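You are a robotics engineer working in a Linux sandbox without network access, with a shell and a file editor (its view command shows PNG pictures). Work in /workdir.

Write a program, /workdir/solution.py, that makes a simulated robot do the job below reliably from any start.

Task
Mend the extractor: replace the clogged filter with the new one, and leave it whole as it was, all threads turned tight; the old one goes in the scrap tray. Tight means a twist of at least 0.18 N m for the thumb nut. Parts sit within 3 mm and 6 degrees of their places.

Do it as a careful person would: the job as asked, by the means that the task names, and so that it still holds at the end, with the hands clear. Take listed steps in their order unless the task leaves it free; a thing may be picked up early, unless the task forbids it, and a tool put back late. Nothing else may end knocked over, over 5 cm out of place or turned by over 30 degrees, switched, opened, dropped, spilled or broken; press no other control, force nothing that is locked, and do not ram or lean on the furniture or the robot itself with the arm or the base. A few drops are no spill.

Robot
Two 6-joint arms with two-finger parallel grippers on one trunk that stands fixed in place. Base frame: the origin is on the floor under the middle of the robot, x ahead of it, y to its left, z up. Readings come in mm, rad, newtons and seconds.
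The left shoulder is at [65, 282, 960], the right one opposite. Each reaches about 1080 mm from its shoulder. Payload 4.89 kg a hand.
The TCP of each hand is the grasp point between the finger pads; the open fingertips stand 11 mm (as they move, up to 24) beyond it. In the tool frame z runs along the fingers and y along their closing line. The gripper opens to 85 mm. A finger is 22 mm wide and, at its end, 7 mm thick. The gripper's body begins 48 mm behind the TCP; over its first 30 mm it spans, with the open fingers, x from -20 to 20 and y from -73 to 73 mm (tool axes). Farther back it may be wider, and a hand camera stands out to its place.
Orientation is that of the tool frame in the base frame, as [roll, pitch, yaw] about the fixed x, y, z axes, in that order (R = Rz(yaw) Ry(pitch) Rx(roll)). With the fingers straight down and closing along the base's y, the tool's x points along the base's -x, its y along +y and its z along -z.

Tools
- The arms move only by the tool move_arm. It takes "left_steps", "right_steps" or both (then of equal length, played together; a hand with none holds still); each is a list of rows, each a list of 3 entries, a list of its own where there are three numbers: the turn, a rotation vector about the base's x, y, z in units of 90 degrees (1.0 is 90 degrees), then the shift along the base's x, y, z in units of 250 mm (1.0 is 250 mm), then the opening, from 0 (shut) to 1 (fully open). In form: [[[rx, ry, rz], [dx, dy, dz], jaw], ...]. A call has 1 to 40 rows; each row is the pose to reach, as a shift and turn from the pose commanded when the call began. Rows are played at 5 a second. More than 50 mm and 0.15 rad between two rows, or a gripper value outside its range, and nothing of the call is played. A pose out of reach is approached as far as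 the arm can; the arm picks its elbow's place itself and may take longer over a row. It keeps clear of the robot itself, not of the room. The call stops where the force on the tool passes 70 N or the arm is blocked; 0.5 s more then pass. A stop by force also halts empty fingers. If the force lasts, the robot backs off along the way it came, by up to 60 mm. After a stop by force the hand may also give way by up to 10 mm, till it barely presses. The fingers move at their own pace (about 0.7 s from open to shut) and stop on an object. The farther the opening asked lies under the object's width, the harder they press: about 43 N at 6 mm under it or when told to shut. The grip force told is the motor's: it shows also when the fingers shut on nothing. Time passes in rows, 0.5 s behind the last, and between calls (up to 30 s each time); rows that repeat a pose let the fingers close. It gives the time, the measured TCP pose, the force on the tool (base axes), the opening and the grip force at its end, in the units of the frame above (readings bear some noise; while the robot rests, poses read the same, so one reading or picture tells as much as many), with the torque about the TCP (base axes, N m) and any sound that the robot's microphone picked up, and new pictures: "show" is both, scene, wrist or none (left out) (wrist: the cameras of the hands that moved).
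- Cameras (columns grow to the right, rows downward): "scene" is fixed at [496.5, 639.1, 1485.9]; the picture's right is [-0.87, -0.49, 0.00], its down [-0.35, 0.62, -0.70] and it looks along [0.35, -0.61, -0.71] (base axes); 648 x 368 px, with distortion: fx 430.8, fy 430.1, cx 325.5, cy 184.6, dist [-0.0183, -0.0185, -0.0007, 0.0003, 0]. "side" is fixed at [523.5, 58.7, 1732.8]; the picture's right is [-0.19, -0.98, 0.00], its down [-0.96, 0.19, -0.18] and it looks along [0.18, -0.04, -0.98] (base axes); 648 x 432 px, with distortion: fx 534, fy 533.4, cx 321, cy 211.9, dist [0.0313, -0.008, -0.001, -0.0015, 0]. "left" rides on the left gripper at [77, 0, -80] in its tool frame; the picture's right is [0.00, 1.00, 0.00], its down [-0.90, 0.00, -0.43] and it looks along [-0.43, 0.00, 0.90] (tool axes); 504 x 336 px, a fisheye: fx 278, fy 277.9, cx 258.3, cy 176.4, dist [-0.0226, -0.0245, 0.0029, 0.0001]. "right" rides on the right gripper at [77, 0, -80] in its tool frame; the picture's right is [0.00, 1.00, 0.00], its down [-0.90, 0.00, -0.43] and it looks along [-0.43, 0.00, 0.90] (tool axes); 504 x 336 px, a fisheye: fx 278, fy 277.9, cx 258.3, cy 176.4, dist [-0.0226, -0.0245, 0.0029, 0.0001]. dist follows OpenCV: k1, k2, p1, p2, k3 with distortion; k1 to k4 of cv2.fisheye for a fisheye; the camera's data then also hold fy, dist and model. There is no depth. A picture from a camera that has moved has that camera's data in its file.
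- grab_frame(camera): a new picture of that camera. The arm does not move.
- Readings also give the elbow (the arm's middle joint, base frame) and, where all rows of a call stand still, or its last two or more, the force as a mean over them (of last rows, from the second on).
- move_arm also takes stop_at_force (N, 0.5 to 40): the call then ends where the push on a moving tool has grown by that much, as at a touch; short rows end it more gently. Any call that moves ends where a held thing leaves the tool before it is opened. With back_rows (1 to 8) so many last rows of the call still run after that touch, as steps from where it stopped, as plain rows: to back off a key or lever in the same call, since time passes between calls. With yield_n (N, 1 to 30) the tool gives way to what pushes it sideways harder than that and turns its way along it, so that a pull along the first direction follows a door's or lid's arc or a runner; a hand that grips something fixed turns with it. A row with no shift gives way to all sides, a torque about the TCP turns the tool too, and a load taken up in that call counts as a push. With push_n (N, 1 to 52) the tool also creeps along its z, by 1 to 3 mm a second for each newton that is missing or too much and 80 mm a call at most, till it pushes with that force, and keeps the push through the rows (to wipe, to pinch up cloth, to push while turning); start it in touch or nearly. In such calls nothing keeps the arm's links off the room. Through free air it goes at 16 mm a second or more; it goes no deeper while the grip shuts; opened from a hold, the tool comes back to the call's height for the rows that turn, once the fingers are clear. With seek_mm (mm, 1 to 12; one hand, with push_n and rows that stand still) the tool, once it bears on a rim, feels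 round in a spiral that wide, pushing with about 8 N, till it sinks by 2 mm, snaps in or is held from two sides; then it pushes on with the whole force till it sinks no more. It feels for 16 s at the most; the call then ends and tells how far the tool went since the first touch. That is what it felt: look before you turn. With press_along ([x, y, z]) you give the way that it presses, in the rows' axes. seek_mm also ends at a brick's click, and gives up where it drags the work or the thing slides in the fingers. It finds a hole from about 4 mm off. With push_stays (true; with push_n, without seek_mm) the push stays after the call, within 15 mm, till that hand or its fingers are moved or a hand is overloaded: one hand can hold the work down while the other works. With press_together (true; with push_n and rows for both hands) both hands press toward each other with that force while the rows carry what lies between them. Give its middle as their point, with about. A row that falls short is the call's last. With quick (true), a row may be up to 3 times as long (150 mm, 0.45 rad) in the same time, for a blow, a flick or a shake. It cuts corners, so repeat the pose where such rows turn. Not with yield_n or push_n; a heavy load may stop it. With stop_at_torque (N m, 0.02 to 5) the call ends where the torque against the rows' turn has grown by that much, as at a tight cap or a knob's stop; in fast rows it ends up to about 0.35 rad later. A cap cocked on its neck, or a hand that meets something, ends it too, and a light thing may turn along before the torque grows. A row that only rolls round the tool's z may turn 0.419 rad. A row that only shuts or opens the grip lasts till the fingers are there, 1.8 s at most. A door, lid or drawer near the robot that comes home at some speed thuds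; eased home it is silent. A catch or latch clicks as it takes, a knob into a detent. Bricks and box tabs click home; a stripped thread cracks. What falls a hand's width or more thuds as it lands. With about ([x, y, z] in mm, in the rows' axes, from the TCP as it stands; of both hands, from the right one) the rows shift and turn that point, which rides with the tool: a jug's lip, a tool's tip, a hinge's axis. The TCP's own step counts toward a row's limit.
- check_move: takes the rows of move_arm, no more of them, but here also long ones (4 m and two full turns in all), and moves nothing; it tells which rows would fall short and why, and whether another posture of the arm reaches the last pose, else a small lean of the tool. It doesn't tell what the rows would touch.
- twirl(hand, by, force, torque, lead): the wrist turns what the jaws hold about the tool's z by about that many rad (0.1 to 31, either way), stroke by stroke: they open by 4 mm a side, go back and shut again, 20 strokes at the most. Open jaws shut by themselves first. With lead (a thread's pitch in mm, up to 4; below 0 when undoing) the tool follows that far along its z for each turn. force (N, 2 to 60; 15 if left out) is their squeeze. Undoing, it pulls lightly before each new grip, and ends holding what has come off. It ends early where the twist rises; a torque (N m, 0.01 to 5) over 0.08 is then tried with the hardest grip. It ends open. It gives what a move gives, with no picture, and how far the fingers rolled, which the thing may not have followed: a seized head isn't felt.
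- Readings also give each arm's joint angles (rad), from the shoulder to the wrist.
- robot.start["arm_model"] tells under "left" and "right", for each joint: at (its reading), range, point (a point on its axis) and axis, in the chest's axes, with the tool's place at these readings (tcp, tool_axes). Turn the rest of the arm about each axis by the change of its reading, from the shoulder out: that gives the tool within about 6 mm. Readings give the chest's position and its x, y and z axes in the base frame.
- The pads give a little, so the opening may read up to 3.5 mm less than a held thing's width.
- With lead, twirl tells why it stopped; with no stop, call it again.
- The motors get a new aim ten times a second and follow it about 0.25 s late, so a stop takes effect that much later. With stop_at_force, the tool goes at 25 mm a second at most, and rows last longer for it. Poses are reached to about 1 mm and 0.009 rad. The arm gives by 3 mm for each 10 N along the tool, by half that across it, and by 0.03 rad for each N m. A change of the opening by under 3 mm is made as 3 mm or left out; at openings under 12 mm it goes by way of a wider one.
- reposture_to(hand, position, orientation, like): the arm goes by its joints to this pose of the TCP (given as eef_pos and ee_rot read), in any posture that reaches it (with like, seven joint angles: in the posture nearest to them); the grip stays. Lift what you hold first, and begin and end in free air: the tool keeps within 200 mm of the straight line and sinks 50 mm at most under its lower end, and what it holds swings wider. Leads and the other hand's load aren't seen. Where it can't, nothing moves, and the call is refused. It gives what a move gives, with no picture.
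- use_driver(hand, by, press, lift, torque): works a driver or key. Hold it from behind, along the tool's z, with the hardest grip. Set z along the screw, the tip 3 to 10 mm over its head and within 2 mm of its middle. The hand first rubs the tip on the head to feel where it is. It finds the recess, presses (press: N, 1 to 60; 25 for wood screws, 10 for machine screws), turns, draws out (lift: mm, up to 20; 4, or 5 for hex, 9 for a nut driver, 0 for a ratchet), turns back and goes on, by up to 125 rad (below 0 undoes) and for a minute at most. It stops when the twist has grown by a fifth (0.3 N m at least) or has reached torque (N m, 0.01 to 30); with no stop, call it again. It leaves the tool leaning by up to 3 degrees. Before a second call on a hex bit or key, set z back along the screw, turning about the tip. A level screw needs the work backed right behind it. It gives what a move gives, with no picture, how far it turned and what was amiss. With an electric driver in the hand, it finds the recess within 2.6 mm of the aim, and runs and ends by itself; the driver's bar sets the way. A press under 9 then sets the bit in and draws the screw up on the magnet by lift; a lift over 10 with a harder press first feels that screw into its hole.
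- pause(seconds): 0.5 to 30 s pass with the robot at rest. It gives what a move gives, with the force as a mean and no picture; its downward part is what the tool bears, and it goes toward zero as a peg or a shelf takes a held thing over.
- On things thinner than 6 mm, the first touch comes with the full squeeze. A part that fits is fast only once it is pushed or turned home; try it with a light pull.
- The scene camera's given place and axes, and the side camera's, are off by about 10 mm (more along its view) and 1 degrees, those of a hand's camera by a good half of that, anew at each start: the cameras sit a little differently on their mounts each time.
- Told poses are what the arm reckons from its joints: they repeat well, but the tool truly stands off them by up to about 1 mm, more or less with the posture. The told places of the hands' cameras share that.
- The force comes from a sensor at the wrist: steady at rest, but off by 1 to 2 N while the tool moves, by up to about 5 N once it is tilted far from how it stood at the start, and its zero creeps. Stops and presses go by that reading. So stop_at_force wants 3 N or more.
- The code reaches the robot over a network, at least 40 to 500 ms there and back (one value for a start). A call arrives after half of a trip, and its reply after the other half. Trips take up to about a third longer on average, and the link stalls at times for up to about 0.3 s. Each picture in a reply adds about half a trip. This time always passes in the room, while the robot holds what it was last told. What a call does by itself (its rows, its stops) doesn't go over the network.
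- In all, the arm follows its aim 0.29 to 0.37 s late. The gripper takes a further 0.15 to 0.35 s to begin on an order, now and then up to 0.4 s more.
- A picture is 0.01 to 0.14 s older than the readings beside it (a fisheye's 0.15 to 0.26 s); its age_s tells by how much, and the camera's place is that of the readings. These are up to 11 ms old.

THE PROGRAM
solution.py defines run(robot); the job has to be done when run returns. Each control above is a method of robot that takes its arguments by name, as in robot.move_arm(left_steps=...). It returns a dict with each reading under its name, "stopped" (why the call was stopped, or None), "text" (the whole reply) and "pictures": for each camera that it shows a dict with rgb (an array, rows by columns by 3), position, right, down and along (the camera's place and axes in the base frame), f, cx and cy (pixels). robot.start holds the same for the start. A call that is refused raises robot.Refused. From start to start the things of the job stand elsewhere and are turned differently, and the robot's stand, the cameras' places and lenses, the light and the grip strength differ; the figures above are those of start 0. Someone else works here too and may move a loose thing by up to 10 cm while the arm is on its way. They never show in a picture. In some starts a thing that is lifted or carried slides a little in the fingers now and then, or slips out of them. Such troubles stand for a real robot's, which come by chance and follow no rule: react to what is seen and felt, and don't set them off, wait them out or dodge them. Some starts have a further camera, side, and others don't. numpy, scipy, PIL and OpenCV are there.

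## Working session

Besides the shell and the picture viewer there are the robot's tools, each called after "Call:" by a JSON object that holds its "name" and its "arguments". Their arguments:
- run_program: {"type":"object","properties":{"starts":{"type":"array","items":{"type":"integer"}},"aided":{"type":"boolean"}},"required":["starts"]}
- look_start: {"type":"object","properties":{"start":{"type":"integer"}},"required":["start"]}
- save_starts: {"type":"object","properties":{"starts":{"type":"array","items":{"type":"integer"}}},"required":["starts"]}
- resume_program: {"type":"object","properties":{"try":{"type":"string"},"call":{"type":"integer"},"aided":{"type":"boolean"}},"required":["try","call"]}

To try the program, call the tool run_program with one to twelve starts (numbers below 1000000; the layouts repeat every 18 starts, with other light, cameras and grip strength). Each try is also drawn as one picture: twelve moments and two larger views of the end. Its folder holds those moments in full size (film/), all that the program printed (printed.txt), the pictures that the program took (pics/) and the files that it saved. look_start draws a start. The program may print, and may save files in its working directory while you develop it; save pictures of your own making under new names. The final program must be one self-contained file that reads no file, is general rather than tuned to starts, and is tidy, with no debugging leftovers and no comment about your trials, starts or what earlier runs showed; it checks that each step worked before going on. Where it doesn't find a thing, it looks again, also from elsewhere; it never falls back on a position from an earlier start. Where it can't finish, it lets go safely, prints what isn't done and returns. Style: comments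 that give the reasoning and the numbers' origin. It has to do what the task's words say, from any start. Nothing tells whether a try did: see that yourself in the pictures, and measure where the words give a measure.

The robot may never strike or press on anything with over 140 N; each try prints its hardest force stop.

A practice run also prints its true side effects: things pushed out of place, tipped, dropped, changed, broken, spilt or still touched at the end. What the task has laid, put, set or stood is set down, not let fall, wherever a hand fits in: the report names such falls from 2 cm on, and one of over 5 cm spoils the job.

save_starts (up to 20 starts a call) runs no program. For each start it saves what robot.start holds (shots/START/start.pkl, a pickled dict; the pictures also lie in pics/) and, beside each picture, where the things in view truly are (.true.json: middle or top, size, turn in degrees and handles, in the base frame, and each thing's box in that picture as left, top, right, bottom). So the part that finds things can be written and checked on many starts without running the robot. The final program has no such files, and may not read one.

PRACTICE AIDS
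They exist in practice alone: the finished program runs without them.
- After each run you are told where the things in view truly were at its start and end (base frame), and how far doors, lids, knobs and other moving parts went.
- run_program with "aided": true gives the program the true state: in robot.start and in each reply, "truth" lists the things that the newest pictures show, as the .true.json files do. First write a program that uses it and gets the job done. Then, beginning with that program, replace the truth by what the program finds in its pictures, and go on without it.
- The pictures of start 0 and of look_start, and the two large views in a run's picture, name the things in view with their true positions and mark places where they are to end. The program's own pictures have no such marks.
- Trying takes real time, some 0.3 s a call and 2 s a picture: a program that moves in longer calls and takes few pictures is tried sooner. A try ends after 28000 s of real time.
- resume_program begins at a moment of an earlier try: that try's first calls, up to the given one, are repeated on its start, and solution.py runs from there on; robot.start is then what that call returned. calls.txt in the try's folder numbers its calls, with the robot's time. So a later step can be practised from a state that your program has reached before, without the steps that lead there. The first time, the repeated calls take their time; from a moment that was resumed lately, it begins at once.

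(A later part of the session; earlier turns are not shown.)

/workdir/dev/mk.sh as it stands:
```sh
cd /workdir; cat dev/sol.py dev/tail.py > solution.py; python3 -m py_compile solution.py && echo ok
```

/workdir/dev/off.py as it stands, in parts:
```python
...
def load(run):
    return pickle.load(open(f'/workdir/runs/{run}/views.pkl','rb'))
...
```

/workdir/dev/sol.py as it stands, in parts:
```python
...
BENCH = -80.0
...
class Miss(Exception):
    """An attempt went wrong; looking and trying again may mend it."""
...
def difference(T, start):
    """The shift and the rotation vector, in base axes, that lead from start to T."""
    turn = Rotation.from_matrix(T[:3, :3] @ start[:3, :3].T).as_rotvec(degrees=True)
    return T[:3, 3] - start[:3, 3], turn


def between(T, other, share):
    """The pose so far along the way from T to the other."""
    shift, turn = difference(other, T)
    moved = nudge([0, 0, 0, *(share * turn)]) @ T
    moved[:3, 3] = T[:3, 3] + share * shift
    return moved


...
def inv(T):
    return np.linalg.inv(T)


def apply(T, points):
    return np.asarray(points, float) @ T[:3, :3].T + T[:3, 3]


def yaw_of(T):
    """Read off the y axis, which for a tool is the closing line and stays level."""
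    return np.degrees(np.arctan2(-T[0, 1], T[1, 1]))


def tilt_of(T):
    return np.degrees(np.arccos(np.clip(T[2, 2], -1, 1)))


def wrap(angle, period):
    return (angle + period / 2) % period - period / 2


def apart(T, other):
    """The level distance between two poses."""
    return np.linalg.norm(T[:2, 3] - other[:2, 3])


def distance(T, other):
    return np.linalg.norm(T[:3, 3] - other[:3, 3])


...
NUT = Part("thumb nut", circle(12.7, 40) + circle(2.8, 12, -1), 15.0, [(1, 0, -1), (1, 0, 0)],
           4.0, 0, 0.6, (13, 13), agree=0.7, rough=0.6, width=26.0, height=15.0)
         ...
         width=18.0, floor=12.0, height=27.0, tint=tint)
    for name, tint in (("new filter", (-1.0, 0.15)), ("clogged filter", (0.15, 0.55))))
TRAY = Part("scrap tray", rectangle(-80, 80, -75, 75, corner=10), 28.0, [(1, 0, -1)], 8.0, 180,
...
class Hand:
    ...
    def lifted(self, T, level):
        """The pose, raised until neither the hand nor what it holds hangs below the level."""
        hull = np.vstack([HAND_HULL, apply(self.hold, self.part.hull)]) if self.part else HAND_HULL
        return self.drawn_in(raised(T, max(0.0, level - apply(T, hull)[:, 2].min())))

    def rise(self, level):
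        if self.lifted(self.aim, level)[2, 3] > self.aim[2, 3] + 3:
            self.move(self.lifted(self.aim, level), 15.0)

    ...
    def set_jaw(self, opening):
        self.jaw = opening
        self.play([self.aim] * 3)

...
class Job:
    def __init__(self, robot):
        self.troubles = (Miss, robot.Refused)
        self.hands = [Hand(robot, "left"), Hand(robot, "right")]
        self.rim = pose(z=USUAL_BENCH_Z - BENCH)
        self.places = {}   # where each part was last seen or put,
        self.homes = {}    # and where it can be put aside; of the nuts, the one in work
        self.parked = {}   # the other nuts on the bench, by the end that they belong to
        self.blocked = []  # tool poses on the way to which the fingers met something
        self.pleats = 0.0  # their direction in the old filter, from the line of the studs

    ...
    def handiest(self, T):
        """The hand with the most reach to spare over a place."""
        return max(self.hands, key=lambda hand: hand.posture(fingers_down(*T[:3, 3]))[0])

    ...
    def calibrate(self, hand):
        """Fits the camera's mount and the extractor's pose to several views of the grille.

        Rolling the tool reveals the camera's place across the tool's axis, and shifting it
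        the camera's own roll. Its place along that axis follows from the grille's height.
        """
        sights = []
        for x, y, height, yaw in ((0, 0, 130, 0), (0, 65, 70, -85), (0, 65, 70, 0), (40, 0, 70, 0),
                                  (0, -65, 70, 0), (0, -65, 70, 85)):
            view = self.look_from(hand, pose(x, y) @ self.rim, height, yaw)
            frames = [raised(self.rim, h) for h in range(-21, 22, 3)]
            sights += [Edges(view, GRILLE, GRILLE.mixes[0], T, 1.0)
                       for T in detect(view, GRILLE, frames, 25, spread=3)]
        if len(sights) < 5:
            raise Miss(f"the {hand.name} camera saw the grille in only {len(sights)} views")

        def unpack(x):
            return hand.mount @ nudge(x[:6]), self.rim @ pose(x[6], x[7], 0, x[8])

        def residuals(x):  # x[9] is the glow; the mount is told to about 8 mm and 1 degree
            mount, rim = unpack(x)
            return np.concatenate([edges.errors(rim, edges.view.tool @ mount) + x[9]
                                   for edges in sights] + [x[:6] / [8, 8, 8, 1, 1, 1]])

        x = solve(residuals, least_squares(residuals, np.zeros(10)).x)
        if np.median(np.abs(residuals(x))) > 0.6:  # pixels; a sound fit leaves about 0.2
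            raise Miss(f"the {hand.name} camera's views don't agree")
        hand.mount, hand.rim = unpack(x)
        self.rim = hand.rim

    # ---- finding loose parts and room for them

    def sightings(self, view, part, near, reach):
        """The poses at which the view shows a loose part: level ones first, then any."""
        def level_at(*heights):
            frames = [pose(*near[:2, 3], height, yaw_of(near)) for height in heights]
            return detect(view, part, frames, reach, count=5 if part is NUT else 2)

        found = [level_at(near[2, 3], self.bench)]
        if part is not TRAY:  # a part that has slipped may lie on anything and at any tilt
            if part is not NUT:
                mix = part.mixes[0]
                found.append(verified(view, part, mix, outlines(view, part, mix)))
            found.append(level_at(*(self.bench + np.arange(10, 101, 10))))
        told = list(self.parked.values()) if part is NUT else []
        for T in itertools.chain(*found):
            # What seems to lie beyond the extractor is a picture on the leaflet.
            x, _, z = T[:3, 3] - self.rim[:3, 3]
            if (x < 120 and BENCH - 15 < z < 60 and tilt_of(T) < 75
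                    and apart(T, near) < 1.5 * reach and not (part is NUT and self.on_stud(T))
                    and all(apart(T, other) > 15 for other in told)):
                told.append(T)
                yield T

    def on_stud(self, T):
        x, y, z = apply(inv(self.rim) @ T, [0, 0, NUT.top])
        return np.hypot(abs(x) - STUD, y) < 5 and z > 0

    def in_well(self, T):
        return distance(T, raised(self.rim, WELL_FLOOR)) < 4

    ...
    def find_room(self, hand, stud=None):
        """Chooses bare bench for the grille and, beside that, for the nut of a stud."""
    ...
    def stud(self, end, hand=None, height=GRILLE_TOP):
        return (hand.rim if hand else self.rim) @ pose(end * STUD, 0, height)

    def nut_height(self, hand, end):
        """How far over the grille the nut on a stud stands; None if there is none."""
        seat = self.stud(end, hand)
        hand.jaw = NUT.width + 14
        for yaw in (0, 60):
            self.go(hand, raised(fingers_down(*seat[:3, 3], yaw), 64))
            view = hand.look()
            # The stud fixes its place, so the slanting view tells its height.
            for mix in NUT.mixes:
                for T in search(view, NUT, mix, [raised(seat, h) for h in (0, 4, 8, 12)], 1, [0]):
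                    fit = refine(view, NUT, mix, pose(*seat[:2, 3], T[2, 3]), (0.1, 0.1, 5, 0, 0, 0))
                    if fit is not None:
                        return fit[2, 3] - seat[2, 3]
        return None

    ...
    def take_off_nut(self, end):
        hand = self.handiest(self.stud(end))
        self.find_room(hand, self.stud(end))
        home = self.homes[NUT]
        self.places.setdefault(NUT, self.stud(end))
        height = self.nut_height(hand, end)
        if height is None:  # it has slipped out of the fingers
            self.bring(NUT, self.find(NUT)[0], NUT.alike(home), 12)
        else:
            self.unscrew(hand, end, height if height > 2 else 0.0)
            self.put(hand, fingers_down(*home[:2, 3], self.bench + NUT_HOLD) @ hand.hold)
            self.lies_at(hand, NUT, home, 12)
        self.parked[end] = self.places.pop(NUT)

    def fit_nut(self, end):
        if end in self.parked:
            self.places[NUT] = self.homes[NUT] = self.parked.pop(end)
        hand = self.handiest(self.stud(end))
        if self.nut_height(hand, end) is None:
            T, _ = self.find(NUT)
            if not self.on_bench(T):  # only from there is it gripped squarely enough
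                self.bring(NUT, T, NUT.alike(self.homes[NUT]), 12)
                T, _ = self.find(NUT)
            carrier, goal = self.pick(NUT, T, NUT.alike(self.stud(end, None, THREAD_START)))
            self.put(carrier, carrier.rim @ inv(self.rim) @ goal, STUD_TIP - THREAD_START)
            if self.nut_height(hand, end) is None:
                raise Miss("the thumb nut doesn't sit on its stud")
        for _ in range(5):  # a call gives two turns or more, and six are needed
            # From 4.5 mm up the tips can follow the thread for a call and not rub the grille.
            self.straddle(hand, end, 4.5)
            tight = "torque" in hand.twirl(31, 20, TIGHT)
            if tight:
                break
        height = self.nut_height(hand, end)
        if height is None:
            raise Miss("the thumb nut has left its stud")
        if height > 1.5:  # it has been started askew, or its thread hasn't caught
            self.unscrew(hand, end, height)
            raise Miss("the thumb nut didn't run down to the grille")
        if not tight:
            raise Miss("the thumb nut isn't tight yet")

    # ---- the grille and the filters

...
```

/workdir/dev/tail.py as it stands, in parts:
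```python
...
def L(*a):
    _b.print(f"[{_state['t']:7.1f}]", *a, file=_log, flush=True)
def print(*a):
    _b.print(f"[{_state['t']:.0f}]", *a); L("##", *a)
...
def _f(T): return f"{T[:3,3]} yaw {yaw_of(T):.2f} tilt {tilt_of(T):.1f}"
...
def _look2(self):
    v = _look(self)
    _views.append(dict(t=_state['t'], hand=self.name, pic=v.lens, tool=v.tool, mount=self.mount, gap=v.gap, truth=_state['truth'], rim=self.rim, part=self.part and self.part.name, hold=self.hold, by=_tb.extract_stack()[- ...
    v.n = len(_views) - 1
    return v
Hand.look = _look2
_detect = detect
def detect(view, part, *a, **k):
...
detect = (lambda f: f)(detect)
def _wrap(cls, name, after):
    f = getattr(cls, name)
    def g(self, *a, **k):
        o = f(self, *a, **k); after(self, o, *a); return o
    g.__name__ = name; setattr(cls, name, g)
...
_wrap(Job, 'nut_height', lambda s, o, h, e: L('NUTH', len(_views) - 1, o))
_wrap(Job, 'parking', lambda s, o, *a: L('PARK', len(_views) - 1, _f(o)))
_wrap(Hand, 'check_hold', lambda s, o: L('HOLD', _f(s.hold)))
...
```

```bash
cd /workdir; python3 - <<'E'
s=open('dev/sol.py').read()
def rep(a,b):
    global s
    assert s.count(a)==1,(s.count(a),a)
    s=s.replace(a,b)
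rep('''        self.parked = {}   # the other nuts on the bench, by the end that they belong to
''','''        self.nuts = {}     # where the nuts not in work are, by the end that they belong to
''')
rep('''        told = list(self.parked.values()) if part is NUT else []
''','''        told = list(self.nuts.values()) if part is NUT else []
''')
rep('''            if (x < 120 and BENCH - 15 < z < 60 and tilt_of(T) < 75
                    and apart(T, near) < 1.5 * reach and not (part is NUT and self.on_stud(T))
                    and all(apart(T, other) > 15 for other in told)):
''','''            if (x < 120 and BENCH - 15 < z < 60 and tilt_of(T) < 75 and apart(T, near) < 1.5 * reach
                    and all(apart(T, other) > 15 for other in told)):
''')
a=s.index('    def on_stud(self, T):'); b=s.index('    def in_well(self, T):')
s=s[:a]+s[b:]
rep('''        self.rim = hand.rim

''','''        self.rim = hand.rim
        self.nuts = {end: self.stud(end) for end in (1, -1)}

''')
rep('''        hand = self.handiest(self.stud(end))
        self.find_room(hand, self.stud(end))
        home = self.homes[NUT]
        self.places.setdefault(NUT, self.stud(end))
''','''        if end in self.nuts:
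            self.places[NUT] = self.nuts.pop(end)
        hand = self.handiest(self.stud(end))
        self.find_room(hand, self.stud(end))
        home = self.homes[NUT]
''')
rep('''        self.parked[end] = self.places.pop(NUT)
''','''        self.nuts[end] = self.homes.pop(NUT)
''')
rep('''        if end in self.parked:
            self.places[NUT] = self.homes[NUT] = self.parked.pop(end)
''','''        if end in self.nuts:
            self.places[NUT] = self.homes[NUT] = self.nuts.pop(end)
''')
rep('''            raise Miss("the thumb nut isn't tight yet")
''','''            raise Miss("the thumb nut isn't tight yet")
        self.nuts[end] = self.stud(end)
''')
rep('''for h in (0, 4, 8, 12)], 1, [0]):''','''for h in (0, 4, 8, 12)], 2, [0]):''')
open('dev/sol.py','w').write(s)

t=open('dev/tail.py').read()
a=t.index('_detect = detect'); b=t.index('def _wrap')
t=t[:a]+'''_verified = verified
def _tru(name):
    return [t for t in _state['truth'] or [] if name in t['name'] and 'centre' in t]
def verified(view, part, *a, **k):
    tr = _views[view.n]['truth'] or []
    for T in _verified(view, part, *a, **k):
        s = _f(T)
        c = [t for t in tr if part.name in t['name'] and 'centre' in t]
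        if c:
            t = min(c, key=lambda t: np.linalg.norm(np.array(t['centre']) - T[:3, 3]))
            s += f" ERR {apply(T,[0,0,t['size'][2]/2]) - t['centre']} {wrap(yaw_of(T)-t['yaw'],90) if part.period else 0:.1f} tilt {t['tilt']}"
        L('DET', view.n, [f.name for f in _tb.extract_stack() if f.name not in ('verified', 'detect', 'g', 'sightings')][-1], part.name, s)
        yield T
'''+t[b:]
t=t.replace("""_wrap(Job, 'parking', lambda s, o, *a: L('PARK', len(_views) - 1, _f(o)))""","""_wrap(Job, 'find_room', lambda s, o, *a: L('PARK', len(_views) - 1, [(p.name, T[:2, 3]) for p, T in s.homes.items()]))
_wrap(Job, 'recover', lambda s, o: L('RECOVERED'))""")
t=t.replace("""    v.n = len(_views) - 1
""","""    v.n = len(_views) - 1
    L('VIEW', v.n, _tb.extract_stack()[-3].name, _tb.extract_stack()[-2].name, *[f"| {t['name'][-6:]} {t['centre']} y{t['yaw']} t{t['tilt']}" for t in _state['truth'] or [] if 'centre' in t and (t.get('tilt') or 0) > 3 and 'eaf' not in t['name']])
""")
open('dev/tail.py','w').write(t)
open('dev/drop.py','w').write('''

# ======================= development: parts are let fall at random points of a carry
_rng = np.random.default_rng()
_put = Job.put; _budget = {'n': 0}
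def _put2(self, hand, goal, depth=0.0):
    if _budget['n'] > 0:
        _budget['n'] -= 1
        hand.rise(self.level)
        a, b = hand.aim, hand.lifted(goal @ inv(hand.hold), self.level)
        n = int(max(distance(a, b) / 25, np.linalg.norm(difference(b, a)[1]) / 8)) + 1
        u = _rng.uniform(0, 1) ** 1.3
        k = int(u * n); frac = u * n - k
        shares = [min(1.0, (i + frac) / n) for i in range(0, k + 3)]
        rows = []
        for i, sh in enumerate(shares):
            shift, turn = difference(between(a, b, sh), a)
            rows.append([(turn / 90).tolist(), (shift / 250).tolist(), (hand.part.width + 25) / 85 if i >= k else 0.0])
        L('DROP', hand.part.name, f'{u:.2f}', (between(a, b, u) @ hand.hold)[:3, 3] - self.rim[:3, 3])
        name = hand.part.name
        hand.reading = hand.robot.move_arm(**{hand.name + '_steps': rows}); hand.aim = hand.tool
        hand.part = None; hand.set_jaw(0.0)
        raise Miss(f"the {name} slipped out of the fingers (injected)")
    return _put(self, hand, goal, depth)
Job.put = _put2
_persist = Job.persist
def _persist2(self, attempt, *a):
    _budget['n'] = 1
    ok = _persist(self, attempt, *a)
    if not ok: print('FAILED', attempt.__name__, a)
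    return True
Job.persist = _persist2
''')
open('dev/mk.sh','w').write('''cd /workdir; cat dev/sol.py dev/tail.py $@ > solution.py; python3 -m py_compile solution.py && echo ok
''')
E
sh dev/mk.sh dev/drop.py; python3 - <<'E'
import pickle
V=pickle.load(open('/workdir/runs/011_start0/views.pkl','rb'))
print(V[20]['truth'])
E
```

```text
ok
[{'name': 'new filter', 'centre': [742.0, 323.0, 753.0], 'size': [110.0, 110.0, 27.0], 'yaw': -120.0, 'tilt': 0, 'foot_top_z': [740.0, 767.0]}, {'name': 'filter grille', 'centre': [807.0, 80.0, 832.0], 'size': [150.0, 124.0, 24.0], 'yaw': -90.0, 'tilt': 0, 'foot_top_z': [820.0, 844.0]}, {'name': 'thumb nut', 'centre': [671.0, 147.0, 748.0], 'size': [26.0, 26.0, 15.0], 'yaw': -90.0, 'tilt': 0, 'foot_top_z': [740.0, 755.0]}, {'name': 'thumb nut', 'centre': [671.0, 56.0, 748.0], 'size': [26.0, 26.0, 15.0], 'yaw': -15.0, 'tilt': 0, 'foot_top_z': [740.0, 755.0]}, {'name': 'clogged filter', 'centre': [807.0, 80.0, 803.0], 'size': [110.0, 110.0, 27.0], 'yaw': -90.0, 'tilt': 0, 'foot_top_z': [790.0, 817.0]}, {'name': 'scrap tray', 'top': [842.0, -145.0, 744.0], 'size': [150.0, 140.0], 'yaw': -90.0}, {'name': 'extractor leaflet', 'centre': [1040.0, 139.0, 873.0], 'size': [420.0, 193.0, 265.0], 'yaw': -91.0, 'tilt': 0, 'foot_top_z': [740.0, 1005.0]}, {'name': 'scrap tray', 'centre': [842.0, -145.0, 754.0], 'size': [160.0, 150.0, 28.0], 'yaw': -90.0, 'tilt': 0, 'foot_top_z': [740.0, 768.0]}]
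```

Call:
{"name": "run_program", "arguments": {"starts": [3], "aided": true}}

```text
start 3: the program ran to its end; ended at 1698 s after 423 calls; force stops 0; side effects: none; picture: runs/013_start3/film.png
truly, at the start (base frame, mm): new filter middle [864.0, 281.0, 753.0], turned -173.0 degrees; filter grille middle [807.0, 80.0, 832.0], turned -90.0 degrees; thumb nut middle [807.0, 146.0, 831.0], turned -90.0 degrees; thumb nut middle [807.0, 15.0, 831.0], turned -90.0 degrees; clogged filter middle [807.0, 80.0, 803.0], turned -90.0 degrees; scrap tray top [842.0, -145.0, 744.0], turned -90.0 degrees; scrap tray middle [842.0, -145.0, 754.0], turned -90.0 degrees
truly, at the end (base frame, mm): new filter middle [807.0, 80.0, 803.0], turned 90.0 degrees; filter grille middle [808.0, 80.0, 832.0], turned -90.0 degrees; thumb nut middle [807.0, 145.0, 831.0], turned 1.0 degrees; thumb nut middle [807.0, 14.0, 831.0], turned -88.0 degrees; clogged filter middle [841.0, -145.0, 757.0], turned 180.0 degrees; scrap tray top [842.0, -145.0, 744.0], turned -90.0 degrees
[18] done: find the extractor
[46] done: calibrate the left camera
[81] done: calibrate the right camera
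[310]   setback: the thumb nut slipped out of the fingers (injected)
[362] done: take off the first thumb nut
[586]   setback: the thumb nut slipped out of the fingers (injected)
[619]   setback: the thumb nut is no longer where it was seen
[690] done: take off the second thumb nut
[720]   setback: the grille slipped out of the fingers (injected)
[767] done: take off the grille
[817]   setback: the clogged filter slipped out of the fingers (injected)
[875] done: put the clogged filter in the scrap tray
[926]   setback: the new filter slipped out of the fingers (injected)
[982] done: fit the new filter
[1017]   setback: the grille slipped out of the fingers (injected)
[1092] done: fit the grille
[1130]   setback: the thumb nut slipped out of the fingers (injected)
[1401] done: fit and tighten the first thumb nut
[1450]   setback: the thumb nut slipped out of the fingers (injected)
[1693] done: fit and tighten the second thumb nut
```

```bash
cd /workdir; grep -v "^\[ *[0-9.]*\]   " runs/013_start3/log.txt | grep -v "HOLD\|check_hold\|calibrate" | grep -v "VIEW [0-9]* [a-z_]* [a-z_]*$" | cut -c1-190 | head -120
```

```text
[    5.5] DET 0 find_extractor grille [807.97  80.11 820.73] yaw 89.52 tilt 0.8 ERR [1.13 0.19 0.73] -0.5 tilt 0
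[   18.5] FEEL left [807.97  80.11 819.72] yaw 89.52 tilt 0.0
[   18.5] ## done: find the extractor
[   46.0] CAL left [807.59  80.42 819.72] yaw 90.18 tilt 0.0 [ 77.32  -4.99 -78.07]
[   81.1] CAL right [805.63  80.01 819.72] yaw 90.16 tilt 0.0 [ 74.34  -1.04 -82.58]
[   90.6] PARK 13 [('grille', array([727.08, 274.79])), ('thumb nut', array([673.5 , 124.64]))]
[   93.6] NUTH 14 0.4434712384315844
[  305.2] DROP thumb nut 0.19 [-23.59  62.22  29.48]
[  309.8] ##   setback: the thumb nut slipped out of the fingers (injected)
[  313.6] RECOVERED
[  317.5] PARK 15 [('grille', array([727.08, 274.79])), ('thumb nut', array([673.51, 121.64]))]
[  324.3] NUTH 17 None
[  327.8] DET 18 find thumb nut [807.41  15.6  824.55] yaw 90.16 tilt 0.8 ERR [0.44 1.5  1.05] 0.0 tilt 0
[  327.8] DET 18 find thumb nut [790.67 143.01 823.72] yaw 90.18 tilt 3.0 ERR [ 1.28  0.06 -0.79] 0.0 tilt 0
[  333.8] DET 19 confirm thumb nut [790.54 142.51 823.46] yaw 90.14 tilt 1.2 ERR [ 1.39 -0.45 -1.05] 0.0 tilt 0
[  362.2] DET 21 lies_at thumb nut [672.38 121.96 739.78] yaw 90.17 tilt 1.2 ERR [ 0.48 -0.17 -0.72] 0.0 tilt 0
[  362.2] ## done: take off the first thumb nut
[  365.1] PARK 22 [('grille', array([727.08, 274.79])), ('thumb nut', array([704.02, -58.28]))]
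[  368.2] NUTH 23 0.3029938907995984
[  580.2] DROP thumb nut 0.58 [ -58.58 -107.41   30.18]
[  586.2] ##   setback: the thumb nut slipped out of the fingers (injected)
[  590.0] RECOVERED
[  592.3] PARK 24 [('grille', array([727.08, 274.79])), ('thumb nut', array([673.82,  13.64]))]
[  598.9] NUTH 26 None
[  602.4] DET 27 find thumb nut [748.67 -28.17 731.85] yaw 90.16 tilt 1.0 ERR [ 1.59 -0.27 -8.65] 0.0 tilt 0
[  610.8] DET 28 find thumb nut [745.64 -27.67 739.69] yaw 90.16 tilt 0.9 ERR [-1.24  0.35 -0.81] 0.0 tilt 0
[  615.1] DET 29 confirm thumb nut [746.19 -27.99 739.71] yaw 90.16 tilt 0.0 ERR [-0.81  0.01 -0.79] 0.0 tilt 0
[  619.3] ##   setback: the thumb nut is no longer where it was seen
[  622.4] RECOVERED
[  629.2] PARK 31 [('grille', array([727.08, 274.79])), ('thumb nut', array([701.09, -82.29]))]
[  635.7] NUTH 33 None
[  644.0] DET 34 find thumb nut [699.86  -1.61 737.2 ] yaw 90.15 tilt 1.7 ERR [-1.06  0.6  -3.31] 0.0 tilt 0
[  647.2] DET 35 find thumb nut [701.13  -1.71 736.67] yaw 90.15 tilt 0.8 ERR [ 0.06  0.21 -3.83] 0.0 tilt 0
[  651.0] DET 36 confirm thumb nut [699.93  -1.86 739.71] yaw 90.15 tilt 0.0 ERR [-1.07  0.14 -0.79] 0.0 tilt 0
[  655.1] DET 37 confirm thumb nut [700.    -1.85 739.71] yaw 90.15 tilt 0.0 ERR [-1.    0.15 -0.79] 0.0 tilt 0
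[  658.6] DET 38 confirm thumb nut [700.46  -1.81 739.74] yaw 90.15 tilt 0.0 ERR [-0.54  0.19 -0.76] 0.0 tilt 0
[  690.0] DET 40 lies_at thumb nut [700.15 -82.18 739.7 ] yaw 90.17 tilt 1.1 ERR [-1.7  -0.18 -0.8 ] 0.0 tilt 0
[  690.0] ## done: take off the second thumb nut
[  697.1] PARK 41 [('grille', array([727.08, 274.79]))]
[  699.8] DET 42 find grille [807.38  80.22 819.6 ] yaw 90.24 tilt 0.3 ERR [ 0.36  0.17 -0.4 ] 0.2 tilt 0
[  705.4] DET 43 confirm grille [807.14  80.38 819.89] yaw 90.21 tilt 0.2 ERR [ 0.11  0.36 -0.11] 0.2 tilt 0
[  715.7] DROP grille 0.11 [-7.07 21.05 30.11]
[  719.8] ##   setback: the grille slipped out of the fingers (injected)
[  723.5] RECOVERED
[  727.2] VIEW 44 find_room look_from | grille [800.0, 90.0, 847.0] y-89.0 t14
[  727.2] PARK 44 [('grille', array([727.08, 274.79]))]
[  730.0] VIEW 45 find look_from | grille [800.0, 90.0, 847.0] y-89.0 t14
[  730.0] DET 45 find grille [802.89  90.47 834.53] yaw 90.76 tilt 13.8 ERR [ 0.03  0.44 -0.82] -0.2 tilt 14
[  735.8] VIEW 46 pick confirm | grille [800.0, 90.0, 847.0] y-89.0 t14
[  735.8] DET 46 confirm grille [802.81  90.46 835.3 ] yaw 90.74 tilt 14.4 ERR [-0.17  0.43 -0.07] -0.3 tilt 14
[  767.4] DET 48 lies_at grille [727.5  274.65 739.29] yaw 90.23 tilt 0.3 ERR [ 0.5  -0.41 -0.71] 0.2 tilt 0
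[  767.4] ## done: take off the grille
[  770.6] DET 49 find scrap tray [ 840.71 -143.54  739.39] yaw 90.76 tilt 0.7 ERR [-1.45  1.51 -0.61] 0.8 tilt 0
[  781.1] DET 50 find scrap tray [ 840.26 -144.96  739.64] yaw 90.19 tilt 0.3 ERR [-1.69  0.1  -0.36] 0.2 tilt 0
[  790.6] DET 51 find clogged filter [807.81  79.98 789.6 ] yaw 90.29 tilt 0.8 ERR [ 0.71 -0.17  0.1 ] 0.3 tilt 0
[  800.6] DET 52 confirm clogged filter [805.91  80.03 790.36] yaw 90.21 tilt 0.2 ERR [-1.14  0.04  0.86] 0.2 tilt 0
[  812.9] DROP clogged filter 0.06 [  2.   -12.09  30.4 ]
[  817.4] ##   setback: the clogged filter slipped out of the fingers (injected)
[  821.2] RECOVERED
[  823.5] VIEW 53 find look_from | filter [807.0, 77.0, 818.0] y-91.0 t16
[  823.5] DET 53 find scrap tray [ 839.76 -144.81  739.62] yaw 90.18 tilt 0.7 ERR [-2.14  0.05 -0.38] 0.2 tilt 0
[  833.0] VIEW 54 find look_from | filter [807.0, 77.0, 818.0] y-91.0 t16
[  833.0] DET 54 find clogged filter [808.06  73.2  804.53] yaw 89.15 tilt 16.8 ERR [ 1.04  0.09 -0.54] 0.1 tilt 16
[  843.0] VIEW 55 pick confirm | filter [807.0, 77.0, 818.0] y-91.0 t16
[  843.0] DET 55 confirm clogged filter [805.6   73.47 805.63] yaw 89.24 tilt 16.9 ERR [-1.27  0.38  0.55] 0.2 tilt 16
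[  874.9] DET 57 lies_at clogged filter [ 839.68 -144.53  744.46] yaw -0.05 tilt 0.8 ERR [-1.13  0.41  0.95] -0.1 tilt 0
[  874.9] ## done: put the clogged filter in the scrap tray
[  882.4] DET 58 find new filter [855.3  271.03 752.57] yaw 97.81 tilt 1.1 ERR [ -8.47 -10.11  13.07] 0.8 tilt 0
[  896.2] DET 59 find new filter [864.26 281.45 740.19] yaw 97.45 tilt 0.3 ERR [0.31 0.4  0.69] 0.5 tilt 0
[  899.3] DET 60 confirm new filter [864.38 281.46 740.59] yaw 97.43 tilt 0.3 ERR [0.41 0.39 1.09] 0.4 tilt 0
[  903.0] DET 61 confirm new filter [864.53 281.8  740.32] yaw 97.28 tilt 0.4 ERR [0.6  0.86 0.82] 0.3 tilt 0
[  906.5] DET 62 confirm new filter [864.67 281.43 740.45] yaw 97.36 tilt 0.3 ERR [0.72 0.39 0.95] 0.4 tilt 0
[  919.5] DROP new filter 0.92 [ 6.63 16.94 30.02]
[  925.7] ##   setback: the new filter slipped out of the fingers (injected)
[  929.5] RECOVERED
[  933.2] VIEW 63 find look_from | filter [808.0, 90.0, 834.0] y100.0 t22
[  933.2] DET 63 find new filter [738.49 295.27 744.96] yaw 90.17 tilt 0.4 ERR [-69.41 205.27 -75.54] -9.8 tilt 22
[  936.7] VIEW 64 find look_from | filter [808.0, 90.0, 834.0] y100.0 t22
[  936.7] DET 64 find new filter [812.88  93.69 820.61] yaw 95.97 tilt 22.2 ERR [ 1.75 -0.32 -0.89] -4.0 tilt 22
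[  936.7] DET 64 find new filter [812.87  93.7  820.61] yaw 95.96 tilt 22.2 ERR [ 1.74 -0.32 -0.89] -4.0 tilt 22
[  936.7] DET 64 find new filter [812.75  93.86 820.75] yaw 95.95 tilt 22.1 ERR [ 1.62 -0.15 -0.75] -4.0 tilt 22
[  936.7] DET 64 find new filter [812.71  93.91 820.79] yaw 95.95 tilt 22.1 ERR [ 1.58 -0.1  -0.7 ] -4.1 tilt 22
[  936.7] DET 64 find new filter [812.66  93.99 820.86] yaw 95.95 tilt 22.1 ERR [ 1.53 -0.02 -0.64] -4.1 tilt 22
[  936.7] DET 64 find new filter [812.62  94.03 820.89] yaw 95.94 tilt 22.1 ERR [ 1.5   0.02 -0.6 ] -4.1 tilt 22
[  936.7] DET 63 find new filter [812.39  93.91 821.04] yaw 10.41 tilt 22.4 ERR [ 1.24 -0.15 -0.48] 0.4 tilt 22
[  943.5] VIEW 65 find look_from | filter [808.0, 90.0, 834.0] y100.0 t22
[  943.5] DET 65 find new filter [811.79  93.82 821.08] yaw 10.29 tilt 22.6 ERR [ 0.58 -0.25 -0.46] 0.3 tilt 22
[  947.3] VIEW 66 pick confirm | filter [808.0, 90.0, 834.0] y100.0 t22
[  947.3] DET 66 confirm new filter [811.47  93.24 821.64] yaw 10.22 tilt 22.2 ERR [ 0.28 -0.74  0.14] 0.2 tilt 22
[  950.4] VIEW 67 pick confirm | filter [808.0, 90.0, 834.0] y100.0 t22
[  950.4] DET 67 confirm new filter [811.6   93.76 821.49] yaw 10.34 tilt 22.3 ERR [ 0.43 -0.26 -0.02] 0.3 tilt 22
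[  981.5] DET 70 lies_at new filter [808.32  80.33 790.29] yaw 0.24 tilt 0.2 ERR [1.29 0.31 0.79] 0.2 tilt 0
[  981.5] ## done: fit the new filter
[  984.8] DET 71 find grille [727.7  274.59 739.08] yaw 90.15 tilt 0.1 ERR [ 0.72 -0.4  -0.92] 0.2 tilt 0
[  991.0] DET 72 confirm grille [727.15 275.3  739.38] yaw 90.16 tilt 0.1 ERR [ 0.13  0.29 -0.62] 0.2 tilt 0
[  994.9] DET 73 confirm grille [726.94 275.01 739.36] yaw 90.25 tilt 0.1 ERR [-0.09 -0.01 -0.65] 0.3 tilt 0
[  998.4] DET 74 confirm grille [727.35 274.83 739.41] yaw 90.24 tilt 0.2 ERR [ 0.3  -0.16 -0.59] 0.2 tilt 0
[ 1011.9] DROP grille 0.52 [-36.54  93.63  30.14]
[ 1016.8] ##   setback: the grille slipped out of the fingers (injected)
[ 1020.6] RECOVERED
[ 1024.2] VIEW 75 find look_from | grille [763.0, 200.0, 800.0] y-86.0 t43
[ 1037.2] VIEW 76 find look_from | grille [763.0, 200.0, 800.0] y-86.0 t43
[ 1037.2] DET 76 find grille [763.47 192.4  792.08] yaw 93.87 tilt 43.2 ERR [-0.05  0.6   0.83] -0.1 tilt 43
[ 1043.1] VIEW 77 find look_from | grille [763.0, 200.0, 800.0] y-86.0 t43
[ 1043.1] DET 77 find grille [764.38 191.87 790.77] yaw 93.78 tilt 43.2 ERR [ 0.88  0.07 -0.49] -0.2 tilt 43
[ 1050.6] VIEW 78 pick confirm | grille [763.0, 200.0, 800.0] y-86.0 t43
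[ 1050.6] DET 78 confirm grille [763.93 192.16 791.45] yaw 93.84 tilt 43.4 ERR [0.38 0.4  0.16] -0.2 tilt 43
[ 1054.2] VIEW 79 pick confirm | grille [763.0, 200.0, 800.0] y-86.0 t43
[ 1054.2] DET 79 confirm grille [763.96 192.42 791.56] yaw 93.81 tilt 43.4 ERR [0.41 0.65 0.28] -0.2 tilt 43
[ 1057.5] VIEW 80 pick confirm | grille [763.0, 200.0, 800.0] y-86.0 t43
[ 1057.5] DET 80 confirm grille [763.95 192.5  791.7 ] yaw 93.80 tilt 43.4 ERR [0.4  0.73 0.42] -0.2 tilt 43
[ 1091.5] DET 83 lies_at grille [808.05  79.97 819.45] yaw 90.48 tilt 0.2 ERR [ 0.03 -0.07 -0.55] 0.5 tilt 0
[ 1091.5] ## done: fit the grille
[ 1098.2] NUTH 85 None
[ 1101.8] DET 86 find thumb nut [673.   121.74 738.94] yaw 90.17 tilt 1.0 ERR [ 1.12 -0.21 -1.56] 0.0 tilt 0
[ 1105.0] DET 87 confirm thumb nut [672.84 121.65 739.72] yaw 90.17 tilt 0.0 ERR [ 0.84 -0.35 -0.78] 0.0 tilt 0
[ 1109.1] DET 88 confirm thumb nut [672.95 121.35 739.73] yaw 90.17 tilt 0.0 ERR [ 0.95 -0.65 -0.77] 0.0 tilt 0
[ 1112.5] DET 89 confirm thumb nut [673.06 121.41 739.73] yaw 90.17 tilt 0.0 ERR [ 1.06 -0.59 -0.77] 0.0 tilt 0
[ 1125.6] DROP thumb nut 0.63 [-47.71  56.8   29.98]
[ 1130.4] ##   setback: the thumb nut slipped out of the fingers (injected)
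```

```bash
cd /workdir; sed -i 's/(("new filter", (-1.0, 0.15))/(("new filter", (-0.12, 0.15))/' dev/sol.py; cp dev/sol.py dev/sol_v3.py; sh dev/mk.sh dev/drop.py
```

```text
ok
```

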